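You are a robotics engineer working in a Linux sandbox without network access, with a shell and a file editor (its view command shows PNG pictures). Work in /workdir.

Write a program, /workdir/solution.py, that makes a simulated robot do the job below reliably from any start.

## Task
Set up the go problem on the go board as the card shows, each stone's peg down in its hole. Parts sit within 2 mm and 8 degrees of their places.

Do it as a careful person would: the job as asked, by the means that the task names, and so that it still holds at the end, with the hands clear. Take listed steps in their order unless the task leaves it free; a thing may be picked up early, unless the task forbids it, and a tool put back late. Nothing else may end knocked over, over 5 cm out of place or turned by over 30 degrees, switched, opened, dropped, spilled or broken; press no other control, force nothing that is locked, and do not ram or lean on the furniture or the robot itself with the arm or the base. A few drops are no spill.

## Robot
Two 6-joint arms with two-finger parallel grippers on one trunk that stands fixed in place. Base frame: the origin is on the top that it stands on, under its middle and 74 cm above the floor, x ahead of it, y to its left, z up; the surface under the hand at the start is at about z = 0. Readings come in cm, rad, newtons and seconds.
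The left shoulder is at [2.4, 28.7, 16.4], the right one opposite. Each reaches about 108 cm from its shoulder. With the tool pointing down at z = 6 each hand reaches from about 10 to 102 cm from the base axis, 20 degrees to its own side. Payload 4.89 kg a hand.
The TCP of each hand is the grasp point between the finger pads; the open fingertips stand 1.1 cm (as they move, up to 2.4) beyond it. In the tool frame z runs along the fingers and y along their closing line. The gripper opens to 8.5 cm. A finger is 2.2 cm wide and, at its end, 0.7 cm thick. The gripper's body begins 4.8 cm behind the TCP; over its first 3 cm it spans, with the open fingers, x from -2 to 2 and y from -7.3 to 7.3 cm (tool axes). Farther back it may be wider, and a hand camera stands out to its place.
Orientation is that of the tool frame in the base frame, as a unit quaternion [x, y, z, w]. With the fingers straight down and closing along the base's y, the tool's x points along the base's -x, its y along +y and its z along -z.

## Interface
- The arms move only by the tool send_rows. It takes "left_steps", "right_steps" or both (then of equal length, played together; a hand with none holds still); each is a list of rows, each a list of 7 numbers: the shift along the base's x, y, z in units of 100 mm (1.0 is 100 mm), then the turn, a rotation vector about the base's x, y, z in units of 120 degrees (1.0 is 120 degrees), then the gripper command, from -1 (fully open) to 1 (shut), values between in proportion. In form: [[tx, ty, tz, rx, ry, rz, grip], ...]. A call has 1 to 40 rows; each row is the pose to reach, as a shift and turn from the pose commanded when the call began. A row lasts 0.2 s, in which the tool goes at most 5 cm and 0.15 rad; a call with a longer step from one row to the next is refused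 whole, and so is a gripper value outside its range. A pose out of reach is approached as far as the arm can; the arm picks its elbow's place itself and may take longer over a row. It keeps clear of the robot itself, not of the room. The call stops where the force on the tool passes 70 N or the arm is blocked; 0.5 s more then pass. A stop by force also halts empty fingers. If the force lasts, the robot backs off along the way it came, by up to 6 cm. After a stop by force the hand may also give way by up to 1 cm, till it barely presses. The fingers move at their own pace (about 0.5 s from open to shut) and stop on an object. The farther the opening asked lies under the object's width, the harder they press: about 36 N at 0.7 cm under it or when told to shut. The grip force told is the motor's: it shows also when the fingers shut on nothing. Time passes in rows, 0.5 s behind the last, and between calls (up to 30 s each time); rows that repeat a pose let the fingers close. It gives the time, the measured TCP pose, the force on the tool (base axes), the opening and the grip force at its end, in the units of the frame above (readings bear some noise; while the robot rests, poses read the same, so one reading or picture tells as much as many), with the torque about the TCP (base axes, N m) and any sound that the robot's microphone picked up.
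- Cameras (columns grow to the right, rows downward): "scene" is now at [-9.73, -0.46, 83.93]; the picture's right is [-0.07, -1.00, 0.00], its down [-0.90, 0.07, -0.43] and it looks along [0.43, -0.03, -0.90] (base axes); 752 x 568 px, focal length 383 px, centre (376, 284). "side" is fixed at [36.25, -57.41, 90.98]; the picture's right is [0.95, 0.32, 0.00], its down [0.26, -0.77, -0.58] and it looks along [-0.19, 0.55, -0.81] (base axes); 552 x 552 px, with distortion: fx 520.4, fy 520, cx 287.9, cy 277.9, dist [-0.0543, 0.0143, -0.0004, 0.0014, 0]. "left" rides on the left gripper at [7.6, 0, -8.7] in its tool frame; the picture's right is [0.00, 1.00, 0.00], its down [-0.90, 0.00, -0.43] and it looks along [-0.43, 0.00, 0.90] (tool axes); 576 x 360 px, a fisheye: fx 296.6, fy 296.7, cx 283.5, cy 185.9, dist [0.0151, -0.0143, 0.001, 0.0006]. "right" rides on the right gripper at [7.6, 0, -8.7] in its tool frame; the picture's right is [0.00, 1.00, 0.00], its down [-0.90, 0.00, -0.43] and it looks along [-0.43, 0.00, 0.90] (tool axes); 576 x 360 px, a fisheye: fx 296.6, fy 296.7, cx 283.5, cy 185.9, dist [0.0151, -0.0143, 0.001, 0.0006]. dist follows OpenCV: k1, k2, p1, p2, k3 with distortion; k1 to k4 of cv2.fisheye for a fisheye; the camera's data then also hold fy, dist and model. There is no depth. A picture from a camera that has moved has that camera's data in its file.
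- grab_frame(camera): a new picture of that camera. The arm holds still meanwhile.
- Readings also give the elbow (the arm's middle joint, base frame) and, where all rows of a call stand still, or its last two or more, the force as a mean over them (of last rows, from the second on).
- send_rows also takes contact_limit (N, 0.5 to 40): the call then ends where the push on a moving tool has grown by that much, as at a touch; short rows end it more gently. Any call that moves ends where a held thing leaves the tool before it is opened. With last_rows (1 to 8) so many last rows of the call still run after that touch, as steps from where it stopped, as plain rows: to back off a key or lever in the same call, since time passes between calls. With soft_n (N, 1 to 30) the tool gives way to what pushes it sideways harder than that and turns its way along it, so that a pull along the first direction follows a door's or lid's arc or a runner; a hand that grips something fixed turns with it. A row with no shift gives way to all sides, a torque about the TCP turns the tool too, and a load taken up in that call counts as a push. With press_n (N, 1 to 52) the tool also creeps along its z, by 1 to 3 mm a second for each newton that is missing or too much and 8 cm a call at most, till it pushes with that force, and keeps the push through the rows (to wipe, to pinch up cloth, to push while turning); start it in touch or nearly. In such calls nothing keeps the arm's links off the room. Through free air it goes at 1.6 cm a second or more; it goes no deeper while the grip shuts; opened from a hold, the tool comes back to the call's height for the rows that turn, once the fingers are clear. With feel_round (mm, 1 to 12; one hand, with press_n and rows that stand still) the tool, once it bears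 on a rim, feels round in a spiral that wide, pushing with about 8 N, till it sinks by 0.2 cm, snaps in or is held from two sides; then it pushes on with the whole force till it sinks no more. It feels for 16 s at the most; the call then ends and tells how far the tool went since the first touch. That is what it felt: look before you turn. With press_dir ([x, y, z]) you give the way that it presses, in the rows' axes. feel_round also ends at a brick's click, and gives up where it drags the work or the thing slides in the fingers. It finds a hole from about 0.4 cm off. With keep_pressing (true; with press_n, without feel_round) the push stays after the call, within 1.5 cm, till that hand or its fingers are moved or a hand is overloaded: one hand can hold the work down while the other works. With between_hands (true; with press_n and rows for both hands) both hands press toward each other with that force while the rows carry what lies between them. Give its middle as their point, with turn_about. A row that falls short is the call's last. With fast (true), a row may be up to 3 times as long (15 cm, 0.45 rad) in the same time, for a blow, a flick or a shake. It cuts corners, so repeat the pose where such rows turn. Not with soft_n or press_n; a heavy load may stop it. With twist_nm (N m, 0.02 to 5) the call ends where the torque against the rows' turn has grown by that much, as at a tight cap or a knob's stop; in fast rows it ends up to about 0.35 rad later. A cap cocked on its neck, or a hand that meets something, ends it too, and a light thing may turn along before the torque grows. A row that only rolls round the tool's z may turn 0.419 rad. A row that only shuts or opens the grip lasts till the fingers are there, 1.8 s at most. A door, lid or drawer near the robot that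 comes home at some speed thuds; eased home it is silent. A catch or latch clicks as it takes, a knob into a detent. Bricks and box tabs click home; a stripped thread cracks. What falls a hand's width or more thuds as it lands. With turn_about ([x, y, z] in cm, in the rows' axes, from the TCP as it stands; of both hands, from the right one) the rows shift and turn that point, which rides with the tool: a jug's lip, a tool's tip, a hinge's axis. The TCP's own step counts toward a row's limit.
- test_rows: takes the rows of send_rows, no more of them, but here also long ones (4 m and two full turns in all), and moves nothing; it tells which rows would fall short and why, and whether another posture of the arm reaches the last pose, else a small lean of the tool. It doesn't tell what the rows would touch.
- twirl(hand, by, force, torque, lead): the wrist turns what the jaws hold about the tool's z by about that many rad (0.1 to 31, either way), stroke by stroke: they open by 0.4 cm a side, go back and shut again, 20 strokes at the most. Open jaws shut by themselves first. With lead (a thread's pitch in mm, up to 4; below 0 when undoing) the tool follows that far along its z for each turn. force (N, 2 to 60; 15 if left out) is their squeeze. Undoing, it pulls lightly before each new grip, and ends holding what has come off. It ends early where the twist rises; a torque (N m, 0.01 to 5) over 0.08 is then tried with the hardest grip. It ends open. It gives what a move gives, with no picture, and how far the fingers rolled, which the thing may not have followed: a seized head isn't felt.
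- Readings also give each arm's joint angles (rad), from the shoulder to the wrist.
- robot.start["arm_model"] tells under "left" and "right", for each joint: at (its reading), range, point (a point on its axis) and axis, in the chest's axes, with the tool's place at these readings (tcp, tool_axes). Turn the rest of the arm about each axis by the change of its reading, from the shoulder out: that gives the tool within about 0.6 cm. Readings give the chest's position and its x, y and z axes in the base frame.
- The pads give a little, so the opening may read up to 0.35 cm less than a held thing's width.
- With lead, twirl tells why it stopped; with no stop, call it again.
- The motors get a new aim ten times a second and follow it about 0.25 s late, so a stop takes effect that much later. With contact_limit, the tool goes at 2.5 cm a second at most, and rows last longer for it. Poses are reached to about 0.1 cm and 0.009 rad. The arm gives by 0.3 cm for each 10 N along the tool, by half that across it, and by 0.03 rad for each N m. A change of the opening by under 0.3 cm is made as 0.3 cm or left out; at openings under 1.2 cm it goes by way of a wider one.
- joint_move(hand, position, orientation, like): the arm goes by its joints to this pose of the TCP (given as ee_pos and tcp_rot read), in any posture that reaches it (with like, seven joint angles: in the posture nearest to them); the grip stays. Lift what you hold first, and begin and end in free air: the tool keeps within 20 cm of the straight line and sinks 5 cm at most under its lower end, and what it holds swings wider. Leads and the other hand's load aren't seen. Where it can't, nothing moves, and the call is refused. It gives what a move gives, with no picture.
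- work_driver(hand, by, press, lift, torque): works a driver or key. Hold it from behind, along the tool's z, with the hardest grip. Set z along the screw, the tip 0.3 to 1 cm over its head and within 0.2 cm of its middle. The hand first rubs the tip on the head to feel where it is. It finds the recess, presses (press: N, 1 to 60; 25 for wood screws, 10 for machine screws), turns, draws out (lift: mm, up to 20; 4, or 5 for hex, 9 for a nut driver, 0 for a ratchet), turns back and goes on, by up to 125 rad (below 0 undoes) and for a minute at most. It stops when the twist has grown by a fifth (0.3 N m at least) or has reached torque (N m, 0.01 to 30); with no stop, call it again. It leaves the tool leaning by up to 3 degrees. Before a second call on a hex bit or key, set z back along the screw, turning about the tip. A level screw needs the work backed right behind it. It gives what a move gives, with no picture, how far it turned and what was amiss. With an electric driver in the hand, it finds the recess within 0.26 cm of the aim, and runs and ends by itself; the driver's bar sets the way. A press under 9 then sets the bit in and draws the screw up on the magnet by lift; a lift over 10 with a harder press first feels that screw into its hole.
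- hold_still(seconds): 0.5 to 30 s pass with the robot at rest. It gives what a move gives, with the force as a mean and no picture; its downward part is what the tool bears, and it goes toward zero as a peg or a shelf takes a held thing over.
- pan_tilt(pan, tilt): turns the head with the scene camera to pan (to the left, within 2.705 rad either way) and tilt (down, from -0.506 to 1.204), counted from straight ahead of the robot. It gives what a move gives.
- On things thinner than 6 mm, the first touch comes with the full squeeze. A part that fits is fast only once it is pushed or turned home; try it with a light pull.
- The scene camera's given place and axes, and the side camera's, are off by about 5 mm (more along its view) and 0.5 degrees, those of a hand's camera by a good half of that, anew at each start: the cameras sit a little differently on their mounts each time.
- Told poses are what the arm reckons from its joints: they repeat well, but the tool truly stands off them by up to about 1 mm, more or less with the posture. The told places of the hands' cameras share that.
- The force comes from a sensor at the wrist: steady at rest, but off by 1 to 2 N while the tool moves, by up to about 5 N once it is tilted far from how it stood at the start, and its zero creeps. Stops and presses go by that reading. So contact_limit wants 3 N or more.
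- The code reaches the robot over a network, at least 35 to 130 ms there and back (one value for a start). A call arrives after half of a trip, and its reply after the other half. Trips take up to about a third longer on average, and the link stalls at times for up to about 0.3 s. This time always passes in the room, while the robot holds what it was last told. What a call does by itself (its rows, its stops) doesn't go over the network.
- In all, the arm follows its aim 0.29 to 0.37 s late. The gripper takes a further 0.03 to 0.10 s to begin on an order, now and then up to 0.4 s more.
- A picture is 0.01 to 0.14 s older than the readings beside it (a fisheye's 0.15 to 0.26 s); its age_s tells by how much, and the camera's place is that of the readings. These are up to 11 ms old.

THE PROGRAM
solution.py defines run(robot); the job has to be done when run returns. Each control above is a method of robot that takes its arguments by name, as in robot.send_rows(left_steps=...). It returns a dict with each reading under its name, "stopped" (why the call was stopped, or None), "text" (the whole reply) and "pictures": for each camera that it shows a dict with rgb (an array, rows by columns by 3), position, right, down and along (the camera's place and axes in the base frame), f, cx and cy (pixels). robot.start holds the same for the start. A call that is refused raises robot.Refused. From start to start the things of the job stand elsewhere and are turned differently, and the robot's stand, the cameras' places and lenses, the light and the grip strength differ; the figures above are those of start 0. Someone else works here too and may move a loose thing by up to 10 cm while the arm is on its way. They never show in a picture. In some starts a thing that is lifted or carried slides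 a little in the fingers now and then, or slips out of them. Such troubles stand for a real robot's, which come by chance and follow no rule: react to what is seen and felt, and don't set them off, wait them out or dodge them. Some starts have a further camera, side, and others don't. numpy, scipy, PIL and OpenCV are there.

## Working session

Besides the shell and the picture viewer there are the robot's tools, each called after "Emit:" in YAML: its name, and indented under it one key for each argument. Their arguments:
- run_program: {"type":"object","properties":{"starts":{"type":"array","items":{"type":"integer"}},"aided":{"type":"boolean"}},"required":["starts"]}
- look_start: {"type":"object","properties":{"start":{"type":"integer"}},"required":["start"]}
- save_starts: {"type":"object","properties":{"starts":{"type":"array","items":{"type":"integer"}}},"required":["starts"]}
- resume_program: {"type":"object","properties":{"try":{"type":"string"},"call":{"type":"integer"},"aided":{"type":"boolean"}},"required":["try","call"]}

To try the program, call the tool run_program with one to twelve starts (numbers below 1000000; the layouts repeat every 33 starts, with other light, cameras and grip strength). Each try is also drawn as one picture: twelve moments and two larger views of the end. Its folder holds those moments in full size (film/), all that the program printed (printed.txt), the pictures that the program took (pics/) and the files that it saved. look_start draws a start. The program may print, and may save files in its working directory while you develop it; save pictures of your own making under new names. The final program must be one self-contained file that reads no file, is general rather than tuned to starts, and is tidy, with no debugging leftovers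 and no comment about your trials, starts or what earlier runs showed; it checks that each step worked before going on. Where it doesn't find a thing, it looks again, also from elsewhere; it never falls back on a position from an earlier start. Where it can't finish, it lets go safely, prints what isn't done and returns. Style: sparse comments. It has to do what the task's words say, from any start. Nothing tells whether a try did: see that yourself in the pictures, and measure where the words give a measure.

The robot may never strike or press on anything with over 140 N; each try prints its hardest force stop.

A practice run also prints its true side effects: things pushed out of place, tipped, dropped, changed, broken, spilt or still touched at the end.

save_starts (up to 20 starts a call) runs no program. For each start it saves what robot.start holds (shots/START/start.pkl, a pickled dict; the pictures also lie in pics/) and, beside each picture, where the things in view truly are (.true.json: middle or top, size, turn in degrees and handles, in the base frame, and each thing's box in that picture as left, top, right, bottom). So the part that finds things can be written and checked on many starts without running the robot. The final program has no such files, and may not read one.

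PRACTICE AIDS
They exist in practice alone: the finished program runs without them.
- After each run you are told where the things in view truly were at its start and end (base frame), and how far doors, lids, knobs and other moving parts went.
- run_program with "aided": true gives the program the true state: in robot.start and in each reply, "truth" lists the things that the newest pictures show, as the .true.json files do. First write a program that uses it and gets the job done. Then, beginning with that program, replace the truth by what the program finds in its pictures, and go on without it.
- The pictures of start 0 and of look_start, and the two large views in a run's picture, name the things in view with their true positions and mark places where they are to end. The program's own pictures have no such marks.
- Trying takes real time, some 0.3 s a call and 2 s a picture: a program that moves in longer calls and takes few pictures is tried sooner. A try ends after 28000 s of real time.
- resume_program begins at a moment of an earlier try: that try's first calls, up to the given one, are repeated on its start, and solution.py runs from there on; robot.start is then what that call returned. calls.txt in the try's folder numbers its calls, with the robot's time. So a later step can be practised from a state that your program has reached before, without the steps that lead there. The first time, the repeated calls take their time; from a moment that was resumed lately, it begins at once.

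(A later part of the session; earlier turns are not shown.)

```bash
cd /workdir && sed -n 1,520p solution.py
```

```text
"""Sets up the go problem shown on the card, peg by peg, on the go board.

Lengths are in cm and angles in rad, in the robot's base frame.
"""
import contextlib
import functools
import itertools
from dataclasses import dataclass, replace
from typing import NamedTuple

import cv2
import numpy as np
from scipy import ndimage, optimize
from scipy.spatial.transform import Rotation

DEG = np.pi / 180
UP = np.array([0.0, 0.0, 1.0])

LETTERS = 'ABCDEFGHJ'
LINES, PITCH, HOLE_RADIUS = len(LETTERS), 2.8, 0.48
BOARD_SIZE = (27.8, 27.8, 2.8)
RACK_SIZE = (15.0, 10.0, 2.4)
CARD_SIZE, CARD_LEAN = (19.3, 42.0, 26.5), 30 * DEG
DIAGRAM_CORNER, DIAGRAM_PITCH = (-17.55, 4.25), 3.02

# A stone is placed by the middle of its head's rim; heights count from there, away from the peg.
HEAD_RADIUS, PEG_RADIUS = 1.05, 0.3
HEAD_TOP, HEAD_BOTTOM, PEG_END = 0.8, -0.4, -1.3
HEAD_PROFILE = ((-0.4, 0.97), (-0.32, 1.05), (0.32, 1.05), (0.62, 0.85), (0.8, 0.55))
PEG_PROFILE = ((-1.3, 0.2), (-1.18, 0.3), (-0.4, 0.3))
UPRIGHT, LEANING, LYING, INVERTED = 0.0, 49 * DEG, 90 * DEG, 180 * DEG

WIDTH = 2 * HEAD_RADIUS
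SQUEEZE, AJAR = 1.3, WIDTH + 1.1
HOVER, MOST_SHORT = 5.5, 0.35
ROW_STEP, ROW_TURN = 4.6, 0.14
PARKING_SWINGS = (25 * DEG, 70 * DEG, -15 * DEG)
FINGER_HALF_WIDTH, FULL_OPENING = 1.1, 8.5
CAMERA_IN_TOOL = np.array([7.6, 0.0, -8.7])
MAST_SPHERES = np.array([(-1, 0, 1, 5.8), (4.5, 0, 8, 3.2), (0, 0, 8, 3.6),
                         *((-0.12 * z, 0, z, 2.6) for z in range(12, 84, 4))])


class Failure(Exception):
    """A step did not work out; the caller looks again or tries another way."""


def unit(v):
    return v / np.linalg.norm(v, axis=-1, keepdims=True)


def wrap(angle, period=2 * np.pi):
    return (angle + period / 2) % period - period / 2


def heading(yaw):
    return np.stack([np.cos(yaw), np.sin(yaw), np.zeros_like(yaw)], axis=-1)


def turn(yaw):
    c, s = np.cos(yaw), np.sin(yaw)
    return np.array([[c, -s, 0.0], [s, c, 0.0], [0.0, 0.0, 1.0]])


def leaning(yaw, tilt):
    """The upward unit vector that leans by tilt toward the heading yaw."""
    tilt = np.asarray(tilt)[..., None]
    return np.sin(tilt) * heading(yaw) + np.cos(tilt) * UP


def tool_axes(yaw, pitch):
    """Tool frame with a level closing line; a positive pitch puts the camera on the upper side."""
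    y, z = heading(yaw + np.pi / 2), -leaning(yaw, pitch)
    return np.stack([np.cross(y, z), y, z], axis=-1)


class Pose(NamedTuple):
    at: np.ndarray
    yaw: float
    pitch: float = 0.0

    @property
    def axes(self):
        return tool_axes(self.yaw, self.pitch)

    @property
    def camera(self):
        return self.at + self.axes @ CAMERA_IN_TOOL

    def shifted(self, by):
        return self._replace(at=self.at + by)

    def as_row(self):
        return np.array([*self.at, self.yaw, self.pitch])


def box_distance(*excess):
    return np.sqrt(sum(np.maximum(part, 0) ** 2 for part in excess)) + np.minimum(np.maximum.reduce(excess), 0)


@dataclass(eq=False)
class Block:
    """A box that stands on the table; at is the middle of its foot."""
    at: np.ndarray
    yaw: float
    size: tuple

    @property
    def top(self):
        return self.at[2] + self.size[2]

    def local(self, points):
        return (points - self.at) @ turn(self.yaw)

    def world(self, points):
        return np.asarray(points) @ turn(self.yaw).T + self.at

    def distance(self, points):
        half = np.array(self.size) / 2
        return box_distance(*np.moveaxis(np.abs(self.local(points) - half * UP) - half, -1, 0))

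    def covers(self, points, margin=0.0):
        return (np.abs(self.local(points)[..., :2]) <= np.array(self.size[:2]) / 2 + margin).all(axis=-1)


class Board(Block):
    """Its x runs along the letters, its y along the numbers."""

    def hole(self, cell):
        flat = (np.asarray(cell, float) - (LINES - 1) / 2) * PITCH
        return self.world(np.concatenate([flat, np.full_like(flat[..., :1], self.size[2])], axis=-1))

    def turned_like(self, other):
        return replace(self, yaw=other.yaw + wrap(self.yaw - other.yaw, np.pi / 2)) if other else self

    def cell_at(self, points):
        return self.local(points)[..., :2] / PITCH + (LINES - 1) / 2


class Card(Block):
    """A standing card; its printed face looks along its -x and leans back."""

    def face(self, right, up):
        """The point so far right of the middle of the face's lower edge, and so far up the face."""
        right, up = np.broadcast_arrays(right, up)
        return self.world(np.stack([up * np.sin(CARD_LEAN) - self.size[0] / 2, -right, up * np.cos(CARD_LEAN)], -1))

    def diagram(self, column, row):
        return self.face(DIAGRAM_CORNER[0] + DIAGRAM_PITCH * column, DIAGRAM_CORNER[1] + DIAGRAM_PITCH * row)

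    @property
    def face_points(self):
        ticks = np.linspace(0, 1, 9)
        return self.face((ticks - 0.5) * self.size[1], ticks[:, None] * self.size[2] / np.cos(CARD_LEAN)).reshape(-1, 3)

    def distance(self, points):
        off_face = (points - self.face(0, 0)) @ leaning(self.yaw, CARD_LEAN - np.pi / 2)
        return np.maximum(off_face, super().distance(points))


def rest_height(tilt):
    return max(r * np.sin(tilt) - h * np.cos(tilt) for h, r in HEAD_PROFILE + PEG_PROFILE)


@dataclass(eq=False)
class Stone:
    colour: str
    at: np.ndarray
    tilt: float = UPRIGHT
    yaw: float = 0.0
    floor: float = 0.0
    measured: bool = False
    cell: tuple = None
    sightings: int = 1
    clarity: float = 0.0
    failures: int = 0
    tried: tuple = ()

    @property
    def rolls(self):
        return self.tilt in (LEANING, LYING)

    @property
    def axis(self):
        return leaning(self.yaw, self.tilt)

    def doubt(self):
        """Leaves the stone to be measured anew."""
        self.measured, self.cell, self.clarity = False, None, 0.0

    def distance(self, points):
        offset = points - self.at
        if not self.measured:
            return np.linalg.norm(offset, axis=-1) - 1.3
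        along = offset @ self.axis
        aside = np.linalg.norm(offset - along[..., None] * self.axis, axis=-1)
        return np.minimum(box_distance(aside - HEAD_RADIUS, np.maximum(along - HEAD_TOP, HEAD_BOTTOM - along)),
                          box_distance(aside - PEG_RADIUS, np.maximum(along, PEG_END - along)))


def fingertip(opening):
    """How far the fingertips stand beyond the TCP."""
    return float(np.interp(opening, [2.1, 3.0, 4.0, 6.0, 8.5], [2.44, 2.37, 2.27, 1.92, 1.1]))


@functools.cache
def finger_points(opening):
    """Points on the pads and their backs, in the tool frame."""
    pad = itertools.product(np.linspace(-1, 1, 5) * FINGER_HALF_WIDTH, (0.0, 0.7), (0, 0.6, 1.3, 2.1, 2.9, 3.8))
    back = itertools.product((-0.8, 0.0, 0.8), (1.35,), (0.55, 1.3, 2.1, 2.9, 3.8))
    one = np.array([*pad, *back]) * [1, 1, -1] + [0, opening / 2, fingertip(opening)]
    return np.vstack([one, one * [1, -1, 1]])


def linkage_points(opening):
    """Corners of the linkage behind each finger, in the tool frame."""
    half, tip = opening / 2, fingertip(opening)
    corners = [(1.1, half, tip - 3.8), (1.9, half + 2.4, tip - 5.2), (2.0, 6.6, -6.5),
               (2.0, 0.5, -6.5), (1.6, half, tip - 5.0)]
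    one = np.vstack([corners, np.multiply(corners, [-1, 1, 1])])
    return np.vstack([one, one * [1, -1, 1]])


def hand_spheres(opening):
    """Spheres (x, y, z, radius) round the linkage, body and camera, in the tool frame."""
    half, tip = opening / 2, fingertip(opening)
    knuckle = 4.4 + 0.17 * opening
    linkage = np.array([(0.3 * side, half + 1.5, tip - 4.9, 1.5) for side in (-1, 1)]
                       + [(0.8 * side, half / 2 + 0.9, tip / 2 - 6.0, 1.5) for side in (-1, 1)]
                       + [(0, (half + 1.9 + knuckle) / 2, tip / 2 - 6.0, 1.5)]
                       + [(0, knuckle, -6.7, 1.7), (0, 2.0, -7.5, 2.8)])
    body = [(0, 0, z, 4.1) for z in (-12.0, -15.0, -18.0, -21.0, -24.0, -26.5)]
    camera = [(2.0, 0, -10.6, 2.2), (8.2, 0, -9.8, 2.2), (5.2, 0, -11.2, 1.4)]
    rear = [(-4.7, 0, -9.6, 2.2), (-4.7, 0, -11.2, 2.2)]
    return np.vstack([linkage, linkage * [1, -1, 1, 1], body, camera, rear])


def in_world(rows, points):
    """Tool-frame points at each of the poses (x, y, z, yaw, pitch)."""
    return rows[:, None, :3] + points @ tool_axes(rows[:, 3], rows[:, 4]).transpose(0, 2, 1)


def sphere_gap(a, b):
    p, q = a[..., :, None, :], b[..., None, :, :]
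    apart = np.sqrt(sum((p[..., k] - q[..., k]) ** 2 for k in range(3)))
    return (apart - p[..., 3] - q[..., 3]).min(axis=(-1, -2))


class Posture(NamedTuple):
    reachable: np.ndarray
    wrist_turn: np.ndarray
    root: np.ndarray
    limb: np.ndarray
    hand: np.ndarray

    @property
    def spheres(self):
        return np.concatenate([self.root, self.limb, self.hand], axis=1)


class ArmModel:
    """Elbow-up inverse kinematics, with the links as spheres."""

    def __init__(self, model, chest):
        points, axes = np.array(model['point']) + chest, np.array(model['axis'])
        self.base, self.side = points[0], np.sign(points[0][1])
        across = axes[1]
        self.upper, self.fore = (np.linalg.norm(np.cross(points[k] - points[k - 1], across)) for k in (3, 4))
        self.upper_offset, self.offset = (abs((points[k] - self.base) @ across) for k in (1, 5))
        self.wrist = abs((points[6] - points[5]) @ axes[5])
        self.tool = abs((model['tcp'] + chest - points[5]) @ axes[6])
        self.turn_limit = model['range'][6][1] - 0.06

    def posture(self, rows, opening):
        axes = tool_axes(rows[:, 3], rows[:, 4])
        z = axes[:, :, 2]
        centre = rows[:, :3] - self.tool * z
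        out = centre - self.base
        radius = np.hypot(out[:, 0], out[:, 1])
        swing = np.arctan2(out[:, 1], out[:, 0]) + self.side * np.arcsin(np.minimum(self.offset / radius, 1))
        ahead, normal = heading(swing), heading(swing + np.pi / 2)
        inner = -self.side * normal
        link = np.cross(z, normal)
        bend = np.linalg.norm(link, axis=1)
        link /= np.maximum(bend, 1e-6)[:, None]
        corner = centre - self.wrist * link
        end = corner - self.offset * inner
        run, rise = ((end - self.base) * ahead).sum(axis=1), end[:, 2] - self.base[2]
        span = np.hypot(run, rise)
        cosine = (self.upper ** 2 + span ** 2 - self.fore ** 2) / (2 * self.upper * span)
        lean = np.arctan2(run, rise) - np.arccos(np.clip(cosine, -1, 1))
        elbow = self.base + self.upper * leaning(swing, lean)
        back = -axes[:, :, 0]
        wrist_turn = np.arctan2((np.cross(back, link) * z).sum(axis=1), (back * link).sum(axis=1))
        reachable = ((radius > self.offset + 3) & (span > 16) & (span < self.upper + self.fore - 1.2) & (bend > 0.35)
                     & (lean > -1.55) & (np.abs(wrist_turn) < self.turn_limit))

        def chain(a, b, count, r):
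            points = np.linspace(*np.broadcast_arrays(a, b, centre)[:2], count, axis=1)
            return np.concatenate([points, np.full((len(rows), count, 1), r)], axis=2)

        shoulder, joint = self.base + self.upper_offset * inner, elbow + self.upper_offset * inner
        root = [chain(self.base * [1, 1, 0], self.base * [1, 1, 0.1], 2, 7.6),
                chain(self.base - 9 * UP, self.base + UP, 3, 6.4),
                chain(self.base + 6 * inner, shoulder + 1.5 * inner, 3, 6.4), chain(shoulder, joint, 9, 4.9)]
        limb = [chain(elbow, joint + inner, 4, 6.3), chain(elbow, end, 9, 4.3), chain(end - inner, corner, 4, 4.3),
                chain(corner - 2 * link, centre, 4, 4.3)]
        spheres = hand_spheres(opening)
        hand = np.concatenate([in_world(rows, spheres[:, :3]), np.tile(spheres[:, 3:], (len(rows), 1, 1))], axis=2)
        return Posture(reachable, wrist_turn, np.concatenate(root, axis=1), np.concatenate(limb, axis=1), hand)


class Table:
    """What is known to stand on the table."""

    def __init__(self):
        self.board = self.card = None
        self.racks, self.stones = [], []

    @property
    def blocks(self):
        return [block for block in [self.board, *self.racks] if block]

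    @property
    def wall(self):
        """The card stands at the far end of the table, so nothing goes beyond its back."""
        return self.card.at[0] + CARD_SIZE[0] / 2 if self.card else np.inf

    def distance(self, points, without=(), limit=10.0):
        """Distance, up to the limit, to the nearest thing on the table."""
        middle = points.reshape(-1, 3).mean(axis=0)
        reach = np.linalg.norm(points - middle, axis=-1).max() + limit
        nearest = np.full(points.shape[:-1], limit)
        for thing in [*self.blocks, self.card, *self.stones]:
            if thing and thing not in without and thing.distance(middle) < reach:
                nearest = np.minimum(nearest, thing.distance(points))
        return nearest

    def is_free(self, at, floor, without=None):
        """Whether a stone has room here."""
        return self.distance(at, (without, self.block_at(at) if floor else None)) > HEAD_RADIUS + 0.2

    def block_at(self, point):
        return next((block for block in self.blocks if block.covers(point)), None)

    def floor_at(self, point):
        block = self.block_at(point)
        return block.top if block else 0.0

    def seat(self, cell):
        return self.board.hole(cell) - HEAD_BOTTOM * UP

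    def cell_of(self, stone):
        """The hole that a stone sits in, if it does."""
        cell = tuple(np.clip(np.round(self.board.cell_at(stone.at)), 0, LINES - 1).astype(int).tolist())
        return cell if stone.tilt == UPRIGHT and np.linalg.norm(stone.at - self.seat(cell)) < 0.35 else None

    def can_rest(self, stone):
        """On the board a peg goes below the surface only at a hole."""
        return stone.at[2] > self.board.top + 0.5 or not self.board.covers(stone.at) or self.cell_of(stone)

    def set_board(self, board):
        self.board = board
        for stone in self.stones:
            if stone.cell:
                stone.at = self.seat(stone.cell)

    def in_shelter(self, point, eyes):
        """Whether a block stands between a low point and each of the eyes."""
        rays = eyes - point
        sight = point + rays[..., None, :] / rays[..., None, 2:] * np.arange(0.3, 3.0, 0.3)[:, None]
        return np.any([block.distance(sight) < 0 for block in self.blocks], axis=(0, -1))


class View:
    """A picture with its camera; mount corrects the told place and axes, in the camera's own frame."""

    def __init__(self, picture, mount=np.zeros(6)):
        self.picture = picture
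        self.rgb = cv2.GaussianBlur(picture['rgb'].astype(np.float32), (0, 0), 0.6)
        self.visible = np.ones(self.rgb.shape[:2], np.uint8)
        self.clear_of_hand = self.visible
        self.empty_cells = set()
        self.focal = np.array([picture['f'], picture.get('fy', picture['f'])])
        self.centre = np.array([picture['cx'], picture['cy']]) - 0.5
        self.fisheye = picture.get('model') == 'fisheye'
        self.remount(mount)

    def remount(self, mount):
        told = np.array([self.picture[key] for key in ('right', 'down', 'along')]).T
        self.at = self.picture['position'] + told @ mount[:3]
        self.axes = told @ Rotation.from_rotvec(mount[3:]).as_matrix()

    def project(self, points):
        local = (points - self.at) @ self.axes
        if not self.fisheye:
            return local[..., :2] / np.maximum(local[..., 2:], 1e-3) * self.focal + self.centre
        off = np.maximum(np.hypot(local[..., 0], local[..., 1]), 1e-9)
        angle = np.minimum(np.arctan2(off, local[..., 2]), 1.6)
        bent = angle * np.polyval([*self.picture['dist'][::-1], 1], angle ** 2)
        return local[..., :2] * (bent / off)[..., None] * self.focal + self.centre

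    def lookup(self, image, points):
        return cv2.remap(image, self.project(points).astype(np.float32), None, cv2.INTER_LINEAR)

    def sample(self, points):
        """The colours at a 2D array of points, and where they can be seen."""
        pixels = self.project(points).astype(np.float32)
        return (cv2.remap(self.rgb, pixels, None, cv2.INTER_LINEAR),
                cv2.remap(self.visible, pixels, None, cv2.INTER_NEAREST) > 0)

    def shows(self, at, radius):
        ring = heading(np.arange(8) * np.pi / 4)[:, :2] @ across(unit(at - self.at))
        return self.sample(at + radius * ring[None])[1].all()

    def hide(self, spheres):
        """Masks what lies behind the spheres."""
        ring = heading(np.linspace(0, 2 * np.pi, 14, endpoint=False))[:, :2]
        for *centre, radius in spheres:
            ray = centre - self.at
            if np.linalg.norm(ray) > radius + 1 and unit(ray) @ self.axes[:, 2] > 0.1:
                outline = self.project(centre + 1.04 * radius * ring @ across(unit(ray)))
                if np.abs(outline).max() < 5000:
                    cv2.fillConvexPoly(self.visible, np.round(outline).astype(np.int32), 0)

    def hide_hull(self, points, margin=0.22):
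        """Masks what lies behind a convex body."""
        grown = (points[:, None] + margin * np.vstack([np.eye(3), -np.eye(3)])).reshape(-1, 3)
        grown = grown[unit(grown - self.at) @ self.axes[:, 2] > 0.2]
        if len(grown):
            cv2.fillConvexPoly(self.visible, cv2.convexHull(np.round(self.project(grown)).astype(np.int32)), 0)


def across(direction):
    """Two unit vectors square to the direction and to each other."""
    first = unit(np.cross(direction, UP if abs(direction[2]) < 0.999 else heading(0.0)))
    return np.array([first, np.cross(direction, first)])


def tones(rgb):
    """Log brightness, and the logs of red and of blue over green."""
    red, green, blue = np.moveaxis(np.log(rgb + 4), -1, 0)
    return (red + green + blue) / 3, red - green, blue - green


def is_mat(rgb):
    _, red, blue = tones(rgb)
    return (red < -0.06) & (red + blue < -0.17) & (blue > 1.5 * red - 0.2) & (blue < 0.1)


def is_board(rgb):
    _, red, blue = tones(rgb)
    return (blue < -0.27) & (red > 0.0) & (red < -0.8 * blue)


def is_rack(rgb):
    _, red, blue = tones(rgb)
    return (red > 0.13) & (red > -0.9 * blue)


def level_grid(centre, half, step, yaw=0.0):
    """A level square of points; the first index runs along x."""
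    ticks = np.arange(-round(half / step), round(half / step) + 1) * step
    x, y = np.meshgrid(ticks, ticks, indexing='ij')
    return np.stack([x, y, 0 * x], axis=-1) @ turn(yaw).T + centre


def ring_kernel(inner, outer, step):
    radius = np.linalg.norm(level_grid(np.zeros(3), outer + step, step), axis=-1)
    kernel = np.clip((outer - radius) / step + 0.5, 0, 1)
    if inner:
        kernel *= np.clip((radius - inner) / step + 0.5, 0, 1)
    return (kernel / kernel.sum()).astype(np.float32)


def ring_mean(values, inner, outer, step):
    return cv2.filter2D(values.astype(np.float32), -1, ring_kernel(inner, outer, step), borderType=cv2.BORDER_CONSTANT)


def peaks(score, least, apart):
    top = (score == ndimage.maximum_filter(score, int(apart) | 1)) & (score > least)
    return sorted(zip(*np.nonzero(top)), key=lambda index: -score[index])


def rectangles(mask, grid, step):
    """Middle, yaw of the long side, sides and filled share of each large patch in a level grid."""
    mask = cv2.morphologyEx(mask.astype(np.uint8), cv2.MORPH_OPEN, np.ones((3, 3), np.uint8))
    mask = cv2.morphologyEx(mask, cv2.MORPH_CLOSE, np.ones((int(1.2 / step) | 1,) * 2, np.uint8))
    for contour in cv2.findContours(mask, cv2.RETR_EXTERNAL, cv2.CHAIN_APPROX_NONE)[0]:
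        outline = grid[contour[:, 0, 1], contour[:, 0, 0], :2].astype(np.float32)
        area = cv2.contourArea(outline)
        if area > 40:
            middle, (a, b), angle = cv2.minAreaRect(outline)
            yield np.array([*middle, 0.0]), (angle + 90 * (b > a)) * DEG, (max(a, b), min(a, b)), area / (a * b)


def board_outline(view, near=(35.0, 0.0)):
    grid = level_grid(np.array([*near[:2], BOARD_SIZE[2]]), 60, 0.25)
    rgb, seen = view.sample(grid)
    for at, yaw, sides, filled in rectangles(is_board(rgb) & seen, grid, 0.25):
        if np.abs(np.array(sides) - BOARD_SIZE[0]).max() < 3.5 and filled > 0.7:
            return Board(at, wrap(yaw, np.pi / 2), BOARD_SIZE)
    return None


def find_holes(view, board):
    """Middles of the round dark spots on the board's top."""
    step = 0.08
    grid = level_grid(board.at + BOARD_SIZE[2] * UP, 17, step, board.yaw)
    rgb, seen = view.sample(grid)
    grey = rgb.mean(axis=-1)
    wood = np.maximum(ring_mean(grey, 0.7, 1.0, step), 1)
    depth = 1 - ring_mean(grey, 0, HOLE_RADIUS - 0.1, step) / wood
    sharp = np.linalg.norm(grid - view.at, axis=-1) < 2.1 * (view.at[2] - board.top)
    usable = ((ring_mean(is_board(rgb), 0.7, 1.0, step) > 0.85) & (wood > 0.7 * ring_mean(grey, 1.3, 1.6, step))
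              & (ring_mean(seen, 0, 1.0, step) > 0.99) & sharp)
    disc = ring_kernel(0, HOLE_RADIUS + 0.17, step)
    half, holes = len(disc) // 2, []
    for i, j in peaks(depth, 0.48, 1.5 / step):
        if usable[i, j] and half <= min(i, j) and max(i, j) < len(grid) - half:
```

```bash
cd /workdir && sed -n 520,1000p solution.py
```

```text
        if usable[i, j] and half <= min(i, j) and max(i, j) < len(grid) - half:
            window = np.s_[i - half:i + half + 1, j - half:j + half + 1]
            weight = disc * np.clip((1 - grey[window] / wood[i, j]) / depth[i, j] - 0.35, 0, 0.35)
            holes.append(np.tensordot(weight, grid[window]) / weight.sum())
    return np.reshape(holes, (-1, 3))


def match_holes(view, board):
    """Cells and pixels of the holes in view, if they form the board's lattice near where it is expected."""
    holes = find_holes(view, board)
    if len(holes) < 8:
        return None
    best = None
    for yaw in board.yaw + np.arange(-6, 6.1, 0.5) * DEG:
        cells = Board(board.at, yaw, BOARD_SIZE).cell_at(holes)
        phase = np.exp(2j * np.pi * cells).mean(axis=0)
        if best is None or np.abs(phase).sum() > best[0]:
            best = np.abs(phase).sum(), cells - np.angle(phase) / (2 * np.pi)
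    cells = np.round(best[1])
    on_lattice = np.linalg.norm(best[1] - cells, axis=1) < 0.15
    inside = on_lattice & ((cells >= 0) & (cells < LINES)).all(axis=1)
    if inside.sum() < max(8, 0.8 * len(holes)) or (on_lattice & ~inside).sum() > 1:
        return None
    return cells[inside], view.project(holes[inside])


def fit_board(matches, board, mount=None):
    """Fits the board to (view, cells, pixels); given a mount, the camera's mount is fitted with it."""
    def errors(x):
        trial = Board(x[:3], x[3], BOARD_SIZE)
        parts = [x[2:3] / 0.1]
        if mount is not None:
            parts.append(x[4:] / np.repeat([0.3, 0.4 * DEG], 3))
        for view, cells, pixels in matches:
            if mount is not None:
                view.remount(x[4:])
            parts.append((view.project(trial.hole(cells)) - pixels).ravel())
        return np.concatenate(parts)

    start = [*board.at, board.yaw, *([] if mount is None else mount)]
    fit = optimize.least_squares(errors, start, loss='soft_l1', f_scale=0.7, x_scale='jac')
    misfit = np.median(np.abs(errors(fit.x)))
    return Board(fit.x[:3], fit.x[3], BOARD_SIZE), fit.x[4:], misfit


def board_fills(view, board):
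    """Whether the board's colour shows where its margins should be."""
    ticks = np.linspace(-1, 1, 19)
    edge = np.array([np.stack([ticks, np.ones(19), np.zeros(19)], -1) @ turn(k * np.pi / 2) for k in range(4)])
    rgb, seen = view.sample(board.world(edge * (BOARD_SIZE[0] / 2 - 0.5) + BOARD_SIZE[2] * UP))
    return all(side.sum() < 6 or wood[side].mean() > 0.5 for wood, side in zip(is_board(rgb), seen))


def label_turns(view, board):
    """Quarter turns that bring the board's x along its letters: only the two edges at A1 bear print."""
    ink = []
    for quarter in range(4):
        side = Board(board.at, board.yaw + quarter * np.pi / 2, BOARD_SIZE)
        marks = []
        for line in range(LINES):
            rgb, seen = view.sample(level_grid(side.hole((line, -0.55)), 0.7, 0.07, side.yaw))
            grey = rgb.mean(axis=-1)
            if seen.all():
                marks.append(1 - np.percentile(grey, 8) / np.percentile(grey, 80))
        ink.append(np.median(marks) if len(marks) > 3 else np.nan)
    for quarter in range(4):
        printed, bare = np.split(np.array(ink)[(quarter + np.array([0, 3, 1, 2])) % 4], 2)
        if printed.min() > max(0.15, 1.8 * bare.max()):
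            return quarter
    return None


def best_placement(score, points, start, reach, steps, rounds=4):
    """The x, y and yaw near start at which the points score best, searched from coarse to fine."""
    best, reach, steps = np.array(start, float), np.array(reach, float), np.array(steps, float)
    for _ in range(rounds):
        counts = np.round(reach / steps)
        xs, ys, yaws = (middle + np.arange(-n, n + 1) * step for middle, n, step in zip(best, counts, steps))
        places = np.array(list(itertools.product(xs, ys, [0.0])))
        scores = np.array([score(places[:, None] + points @ turn(yaw).T) for yaw in yaws])
        k, n = np.unravel_index(np.argmax(scores), scores.shape)
        best, reach, steps = np.array([*places[n, :2], yaws[k]]), 1.5 * steps, steps / 2
    return np.array([*best[:2], 0.0]), best[2], scores.max()


def card_outline(view):
    """Finds the foot of the card: plain paper inside its edges, colour outside."""
    plain = cv2.GaussianBlur(1.0 - (is_mat(view.rgb) | is_board(view.rgb) | is_rack(view.rgb)), (0, 0), 1.5)
    plain = ((plain - 0.5) * view.visible).astype(np.float32)
    model, half = Card(np.zeros(3), 0.0, CARD_SIZE), CARD_SIZE[1] / 2
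    foot, side = np.linspace(1 - half, half - 1, 16), np.linspace(1, 10, 6)
    bands = [np.vstack([model.face(foot, inset), model.face(inset - half, side), model.face(half - inset, side)])
             for inset in (0.5, 1.6, -0.5, -1.6)]

    def score(points):
        inside, outside = np.split(view.lookup(plain, points), 2, axis=1)
        return (inside - outside).mean(axis=1)

    at, yaw, match = best_placement(score, np.vstack(bands), (58, 0, 0), (22, 30, 32 * DEG), (1.5, 1.5, 4 * DEG))
    return Card(at, yaw, CARD_SIZE) if match > 0.5 else None


def fit_diagram(view, card):
    """Moves the card, by under half a square, so that its diagram's lines fall on those in the picture."""
    light = tones(view.rgb)[0]
    ink = np.clip(cv2.morphologyEx(light, cv2.MORPH_BLACKHAT, np.ones((5, 5), np.uint8)), 0, 0.3) * view.visible
    ink = cv2.GaussianBlur(ink, (0, 0), 1.2)
    model = Card(np.zeros(3), 0.0, CARD_SIZE)
    line, between = (part.ravel() for part in np.meshgrid(np.arange(LINES), np.arange(LINES - 1) + 0.5))
    blank = model.diagram(between, np.minimum(line + 0.5, LINES - 0.75))
    points = np.vstack([model.diagram(line, between), model.diagram(between, line), blank])

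    def score(points):
        columns, rows, paper = (part.mean(axis=1) for part in np.split(view.lookup(ink, points), 3, axis=1))
        return (columns + rows) / 2 - paper

    at, yaw, match = best_placement(score, points, (*card.at[:2], card.yaw), (1.2, 1, 3 * DEG), (0.2, 0.2, DEG))
    return Card(at, yaw, CARD_SIZE) if match > 0.025 else None


def read_diagram(view, card):
    """Black, white or None for each cell that is plain to read; a white stone shows by its printed rim."""
    spokes = heading((np.arange(4) + 0.5) * np.pi / 2)[:, None, :2] * np.arange(0.1, 0.72, 0.02)[:, None]
    cells = {}
    for cell in itertools.product(range(LINES), repeat=2):
        rgb, seen = view.sample(card.diagram(*np.moveaxis(cell + spokes, -1, 0)))
        if not seen.all():
            continue
        grey = rgb.mean(axis=-1) + 1
        middle = np.median(grey[:, :10]) / np.median(grey[:, -6:])
        rim = np.sort(1 - grey[:, 12:21].min(axis=1) / np.minimum(grey[:, 7], grey[:, 25]))[1]
        if middle < 0.45:
            cells[cell] = 'black'
        elif middle > 0.7 and not 0.05 < rim < 0.09:
            cells[cell] = 'white' if rim > 0.05 else None
    return cells


def find_racks(view):
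    """Brown blocks, each placed by the six holes in its top."""
    grid = level_grid(view.at * [1, 1, 0] + RACK_SIZE[2] * UP, 32, 0.2)
    rgb, seen = view.sample(grid)
    light = tones(view.rgb)[0]
    spots = np.clip(cv2.GaussianBlur(light, (0, 0), 8) - cv2.GaussianBlur(light, (0, 0), 1.2), -0.2, 1.5) * view.visible
    holes = np.array(list(itertools.product((-5, 0, 5), (-2.5, 2.5), RACK_SIZE[2:])))
    points = np.vstack([holes] + [holes + 0.8 * heading(k * np.pi / 2) for k in range(4)])

    def score(points):
        values = view.lookup(spots, points).reshape(len(points), 5, len(holes))
        return np.sort(values[:, 0] - values[:, 1:].max(axis=1), axis=1)[:, 1:].mean(axis=1)

    for at, yaw, sides, filled in rectangles(is_rack(rgb) & seen, grid, 0.2):
        if np.abs(np.array(sides) - RACK_SIZE[:2] - 0.5).max() < 2.5 and filled > 0.7:
            at, yaw, match = best_placement(score, points, (*at[:2], yaw), (1.8, 1.8, 10 * DEG), (0.2, 0.2, 2 * DEG))
            if match > 0.3:
                yield Block(at, yaw, RACK_SIZE)


def colourfulness(rgb):
    """About 1 for the mat and the wood, and 0 for black, grey and white."""
    _, red, blue = tones(rgb)
    return np.clip(-(red + blue) / 0.45, -0.4, 1.3) + np.clip((red - blue - 0.1) / 0.5, 0, 1.3)


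def stone_contrast(view, at):
    """How well a stone here stands out on nearly all sides, how white it is and how much mat is round it."""
    rays = heading(np.arange(24) * np.pi / 12)[:, :2] @ across(unit(at - view.at))
    rgb, seen = view.sample(at + rays[:, None] * np.array([0.15, 0.3, 0.45, 0.6, 1.35, 1.5, 1.65, 1.8])[:, None])
    sides = rgb[:, 4:].reshape(8, -1, 3).mean(axis=1)[seen.reshape(8, -1).all(axis=1)]
    if len(sides) < 5 or not seen[:, :4].all():
        return np.nan, np.nan, np.nan
    inside = np.median(rgb[:, :4], axis=(0, 1))
    light, lighter = tones(inside)[0], tones(inside)[0] - tones(sides)[0]
    contrast = np.minimum(colourfulness(sides), 1.2) - colourfulness(inside) + 0.6 * np.minimum(np.abs(lighter), 1.0)
    whiteness = np.median(lighter) + (0.6 if is_board(sides).mean() > 0.5 else 0.7 * (light - 4.3) - 0.3)
    return np.sort(contrast)[1], whiteness, is_mat(sides).mean()


def spot_stones(view, table):
    """Round, colourless things on the mat or on a block, as rough stones."""
    step, found = 0.15, []
    for block in [None, *table.blocks]:
        floor = block.top if block else 0.0
        reach = min(1.2 * (view.at[2] - floor), 45)
        middle, half = (block.at, 0.75 * block.size[0]) if block else (view.at, reach)
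        grid = level_grid(np.array([*middle[:2], floor + 1.1]), half, step)
        rgb, seen = view.sample(grid)
        light, colour = tones(rgb)[0], np.minimum(colourfulness(cv2.GaussianBlur(rgb, (0, 0), 0.8)), 1.2)
        share = np.maximum(ring_mean(seen, 1.4, 1.9, step), 0.01)
        lighter, paler = (ring_mean(values, 0, 0.8, step) - ring_mean(values * seen, 1.4, 1.9, step) / share
                          for values in (light, -colour))
        score = (paler + 0.5 * np.minimum(np.abs(lighter), 0.9)) * (ring_mean(seen, 0, 1.0, step) > 0.97)
        for index in peaks(score, 0.45, 2.4 / step):
            at = grid[index]
            in_the_open = 0 < at[0] < table.wall - 2 and not table.card.covers(at, 0.3)
            if in_the_open and np.linalg.norm((at - view.at)[:2]) < reach and table.floor_at(at) == floor:
                contrast, whiteness, mat = stone_contrast(view, at)
                if contrast > 0.55 and (mat < 0.2 if block else mat > 0.2):
                    clarity = unit(view.at - at)[2] ** 3 / np.linalg.norm(view.at - at)
                    found.append(Stone('white' if whiteness > 0 else 'black', at, floor=floor, clarity=clarity))
    return found


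def edge_field(image, step):
    """Slopes as complex numbers with the angle doubled, so that dark to light and light to dark agree."""
    down, right = np.gradient(image, step)
    return (right + 1j * down) ** 2


class Patch:
    """The surroundings of a stone in one view, for matching the stone's outline."""
    STEP, HALF, SHAPE_HALF = 0.05, 62, 36

    def __init__(self, view, stone, blocks=()):
        self.eye = view.at
        self.range = np.linalg.norm(stone.at - self.eye)
        self.ray = (stone.at - self.eye) / self.range
        self.plane = across(self.ray)
        ticks = np.arange(-self.HALF, self.HALF + 1) * self.STEP
        points = stone.at + np.stack(np.meshgrid(ticks, ticks), axis=-1) @ self.plane
        self.rgb, seen = view.lookup(view.rgb, points), view.lookup(view.clear_of_hand, points) > 0
        for block in blocks:
            if block.top > stone.floor + 1:
                exits = self.eye + (points - self.eye) * ((block.top - self.eye[2]) / (points[..., 2:] - self.eye[2]))
                seen &= ~block.covers(exits, 0.1) | (np.linalg.norm(exits - self.eye, axis=-1) > self.range)
        self.seen = cv2.erode(seen.astype(np.float32), np.ones((5, 5), np.uint8))
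        light = cv2.GaussianBlur(tones(self.rgb)[0], (0, 0), 0.8)
        colour = np.minimum(colourfulness(cv2.GaussianBlur(self.rgb, (0, 0), 1.5)), 1.5)
        edges = edge_field(light, self.STEP) + 0.15 * edge_field(colour, self.STEP)
        edges *= self.seen / (np.abs(edges) + 2.2)
        self.edges = np.dstack([edges.real, edges.imag]).astype(np.float32)

    def pixels(self, points):
        offset = points - self.eye
        return offset @ self.plane.T * (self.range / self.STEP / (offset @ self.ray))[..., None]

    def outline(self, at, axis):
        """The edge field of a stone's silhouette and of the crease that faces the camera."""
        ring = heading(np.linspace(0, 2 * np.pi, 24, endpoint=False))[:, :2] @ across(axis)

        def cover(profile):
            mask = np.zeros((8 * self.SHAPE_HALF + 4,) * 2, np.uint8)
            points = self.pixels(at + np.vstack([h * axis + r * ring for h, r in profile])) - self.pixels(at)
            hull = cv2.convexHull(np.round((points + self.SHAPE_HALF) * 4 + 1.5).astype(np.int32))
            cv2.fillConvexPoly(mask, hull, 255)
            return cv2.resize(mask, None, fx=0.25, fy=0.25, interpolation=cv2.INTER_AREA) / np.float32(255)

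        peg = cover(PEG_PROFILE)
        whole = np.maximum(cover(HEAD_PROFILE), peg)
        face = cover(HEAD_PROFILE[:1]) * (1 - peg) if axis @ self.ray > 0 else cover(HEAD_PROFILE[2:])
        field = edge_field(whole, 1) + 0.25 * edge_field(face, 1) * cv2.erode(whole, np.ones((5, 5), np.uint8))
        return field / np.sqrt(np.abs(field) + 1e-9) * self.STEP / (2 * np.pi * HEAD_RADIUS)

    def match(self, places, axis):
        """For a stone at each place: how much of its outline is an edge, and how much can be seen."""
        outline = self.outline(places.mean(axis=(0, 1)), axis)
        pixels = self.pixels(places) + self.HALF - self.SHAPE_HALF
        sums = (cv2.matchTemplate(image, kernel.astype(np.float32), cv2.TM_CCORR) for image, kernel in
                ((self.edges, np.dstack([outline.real, outline.imag])), (self.seen, np.abs(outline))))
        return np.array([ndimage.map_coordinates(image, pixels.T[::-1], order=2).T for image in sums])


def fit_place(patches, stone, reach=0.96):
    """The score and the place of the best match for a stone that rests like this one."""
    at = stone.at
    for half, step in ((reach, 0.08), (0.08, 0.02)):
        places = level_grid(at, half, step)
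        edge, seen = sum(patch.match(places, stone.axis) for patch in patches)
        score = edge / (0.8 * seen + 0.2 * len(patches))
        at = places.reshape(-1, 3)[score.argmax()]
    return score.max(), replace(stone, at=at)


def fit_stone(patches, stone):
    """The best match for each way of resting, as (score, stone), the best first."""
    def best(guess, turns, reach):
        turned = (replace(guess, yaw=guess.yaw + by * DEG) for by in turns)
        return max((fit_place(patches, each, reach) for each in turned), key=lambda fit: fit[0])

    heights = [(tilt, rest_height(tilt)) for tilt in (UPRIGHT, LEANING, LYING, INVERTED)]
    if stone.floor:
        heights.append((UPRIGHT, -HEAD_BOTTOM))
    fits = []
    for tilt, height in heights:
        guess = replace(stone, at=np.array([*stone.at[:2], stone.floor + height]), tilt=tilt, yaw=0.0, measured=True)
        if guess.rolls:
            fits.append(best(best(guess, range(0, 360, 20), 0.96)[1], range(-12, 13, 4), 0.16))
        else:
            fits.append(fit_place(patches, guess))
    return sorted(fits, key=lambda fit: -fit[0])


class Hand:
    """One arm: where it is, and straight moves."""

    def __init__(self, rig, name):
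        self.rig, self.name = rig, name
        self.model = ArmModel(rig.reading['arm_model'][name], np.array(rig.reading['chest position']))
        self.mount = np.zeros(6)
        self.calibrated = False
        self.aim = self.frame
        self.asked_opening = self.opening
        self.grip = None

    def read(self, what):
        return np.array(self.rig.reading[f'{self.name}_{what}'], float)

    @property
    def opening(self):
        return float(self.read('opening'))

    @property
    def grip_command(self):
        return float(np.clip(1 - 2 * self.asked_opening / FULL_OPENING, -1, 1))

    @property
    def frame(self):
        return self.read('ee_pos'), Rotation.from_quat(self.read('tcp_rot'))

    @property
    def pose(self):
        at, rotation = self.frame
        axes = rotation.as_matrix()
        yaw = np.arctan2(-axes[0, 1], axes[1, 1])
        return Pose(at, yaw, np.arctan2(-axes[:, 2] @ heading(yaw), -axes[2, 2]))

    @property
    def other(self):
        return next(hand for hand in self.rig.hands if hand is not self)

    def spheres(self, pose=None):
        return self.model.posture((pose or self.pose).as_row()[None], self.opening).spheres[0]

    def steps(self, rows):
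        at, rotation = self.aim
        turns = (Rotation.from_matrix(tool_axes(rows[:, 3], rows[:, 4])) * rotation.inv()).as_rotvec()
        for k in range(1, len(turns)):
            if np.linalg.norm(turns[k] - turns[k - 1]) > np.pi:
                turns[k] -= 2 * np.pi * unit(turns[k])
        grip = np.full((len(rows), 1), self.grip_command)
        return {f'{self.name}_steps': np.hstack([(rows[:, :3] - at) / 10, turns / (120 * DEG), grip]).tolist()}

    def follow(self, rows, settle=1, **options):
        """Plays the poses; tells why the arm stopped early, if it did."""
        rows = np.vstack([rows] + [rows[-1:]] * settle)
        while len(rows):
            turned = (Rotation.from_matrix(tool_axes(rows[:, 3], rows[:, 4])) * self.aim[1].inv()).magnitude()
            count = min([40, len(rows), *np.flatnonzero(turned > 2.9)[:1]])
            part, rows = rows[:count], rows[count:]
            self.rig.send(**self.steps(part), **options)
            self.aim = part[-1, :3], Rotation.from_matrix(tool_axes(*part[-1, 3:]))
            at, rotation = self.frame
            stopped = self.rig.reading['stopped']
            if np.linalg.norm(at - self.aim[0]) > 0.6 or (rotation * self.aim[1].inv()).magnitude() > 0.04:
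                stopped = stopped or 'the arm fell short'
            if stopped:
                self.aim = at, rotation
                return stopped
        if settle:
            self.aim = self.frame  # counting from where the tool rests cancels the arm's steady error
        return None

    def line(self, goal, step=ROW_STEP, **options):
        start = self.pose
        goal = goal._replace(yaw=start.yaw + wrap(goal.yaw - start.yaw))
        return self.follow(sample_path([start, goal], step), **options)

    def lower(self, goal, limit):
        """Comes straight down on the goal; tells whether something was touched before it."""
        stopped = self.line(goal, step=0.5, settle=0, contact_limit=limit)
        if stopped:
            self.aim = np.array([*goal.at[:2], self.pose.at[2]]), Rotation.from_matrix(goal.axes)
        return bool(stopped)

    def rise(self, height, settle=0):
        self.line(self.pose.shifted(height * UP), step=1.5, settle=settle)

    def set_opening(self, opening):
        if opening != self.asked_opening:
            self.asked_opening = opening
            self.rig.send(**{f'{self.name}_steps': [[0, 0, 0, 0, 0, 0, self.grip_command]]})

    @property
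    def holds_stone(self):
        return abs(self.opening - WIDTH) < 0.35


def sample_path(poses, step=ROW_STEP, turn_step=ROW_TURN):
    """Rows along straight lines through the poses, the first left out."""
    rows = []
    for a, b in zip(poses, poses[1:]):
        count = max(1, np.linalg.norm(b.at - a.at) / step, np.hypot(b.yaw - a.yaw, b.pitch - a.pitch) / turn_step)
        rows.extend(np.linspace(a.as_row(), b.as_row(), int(np.ceil(count)) + 1)[1:])
    return np.array(rows)


class Rig:
    """Both arms, moved clear of each other and of what is on the table."""

    def __init__(self, robot, table):
        self.robot, self.table, self.reading = robot, table, robot.start
        self.hands = [Hand(self, name) for name in ('left', 'right')]

    def send(self, **arguments):
        try:
            self.reading = self.robot.send_rows(**arguments)
        except self.robot.Refused as refusal:
            raise Failure(f'a move was refused ({refusal})') from refusal

    def body_gap(self, hand, rows, opening, idle=None):
        """Room left round the arm and the hand's body at each pose; negative where it cannot go."""
        posture = hand.model.posture(rows, opening)
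        moving = np.concatenate([posture.limb, posture.hand], axis=1)
        centres, radii = moving[..., :3], moving[..., 3]
        gaps = [(np.minimum(self.table.distance(centres), centres[..., 2]) - radii).min(axis=1) - 0.3,
                sphere_gap(posture.hand, posture.root) - 2.6, sphere_gap(moving, MAST_SPHERES) - 0.3,
                (self.table.wall - centres[..., 0] - radii).min(axis=1),
                sphere_gap(posture.spheres, hand.other.spheres(idle)) - 3.3]
        if self.table.card:
            gaps.append((self.table.card.distance(centres) - radii).min(axis=1) - 2.0)
        return np.where(posture.reachable, np.min(gaps, axis=0), -1.0)

    def finger_gap(self, rows, opening):
        points = in_world(rows, finger_points(opening))
        return np.minimum(self.table.distance(points), points[..., 2]).min(axis=1)

    def room_beside(self, rows, opening, stone):
        """How far the fingers stay from other things when they come down on a stone's place, and close or open."""
        points = in_world(rows, np.vstack([finger_points(opening), finger_points(WIDTH)]))
        ignored = (stone, self.table.block_at(stone.at) if stone.floor else None)
        return self.table.distance(np.hstack([points, points + 0.7 * UP, points + 1.5 * UP]), ignored, 1.5).min(axis=1)

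    def routes(self, hand, start, goal):
        """Ways from one pose to another, the plainest first."""
        base = hand.model.base

        def eased(pose, lift):
            out = (pose.at - base) * [1, 1, 0]
            radius = np.linalg.norm(out)
            at = pose.at + out * (np.clip(radius, 32, 62) / radius - 1)
            return pose._replace(at=at + lift * UP)

        here, there = hand.model.posture(np.array([start.as_row(), goal.as_row()]), hand.opening).wrist_turn
        expected = start.yaw + there - here
        goal = goal._replace(yaw=expected + wrap(goal.yaw - expected))
        level = max(start.at[2], goal.at[2])
        over_start, over_goal = (pose.shifted((level - pose.at[2]) * UP) for pose in (start, goal))
        hub = Pose(np.array([32.0, 0.3 * base[1], max(level, 22.0)]), (start.yaw + goal.yaw) / 2)
        yield [start, goal]
        yield [start, over_start, over_goal, goal]
        for lift in (0, 6, 15, 28):
            up, down = over_start.shifted(lift * UP), over_goal.shifted(lift * UP)
            out, back = eased(over_start, lift), eased(over_goal, lift)
            for via in ([up, down], [back], [out], [out, back], [up, back, down], [up, out, back, down],
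                        [out, out._replace(pitch=0.0), back._replace(pitch=0.0), back],
                        [up, hub, down], [out, hub, back], [up, out, hub, back, down]):
                yield [start, *via, goal]

    def route(self, hand, goal, hang=0.0):
        """Rows that lead to the goal with the fingers, and what hangs from them, well clear."""
        start = hand.pose
        ends = np.array([start.as_row(), goal.as_row()])
        body_room = min(0.0, self.body_gap(hand, ends[:1], hand.opening)[0] - 0.05)
        finger_room = min(1.0 + hang, self.finger_gap(ends, hand.opening).min() - 0.05)
        asked = 0
        for poses in self.routes(hand, start, goal):
            poses = [a for a, b in zip(poses, poses[1:]) if np.abs(a.as_row() - b.as_row()).max() > 0.02] + poses[-1:]
            poses = poses if len(poses) > 1 else [start, poses[0]]
            rows = sample_path(poses, 1.5, 0.1)
            wrist = hand.model.posture(rows, hand.opening).wrist_turn
            if (np.abs(np.diff(wrist)).max(initial=0) < 1 and self.body_gap(hand, rows, hand.opening).min() >= body_room
                    and self.finger_gap(rows, hand.opening).min() >= finger_room):
                if self.in_reach(hand, sample_path(poses, 12.0, 0.6)):
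                    return sample_path(poses)
                asked += 1
                if asked == 5:
                    break
        return None

    def in_reach(self, hand, rows):
        try:
```

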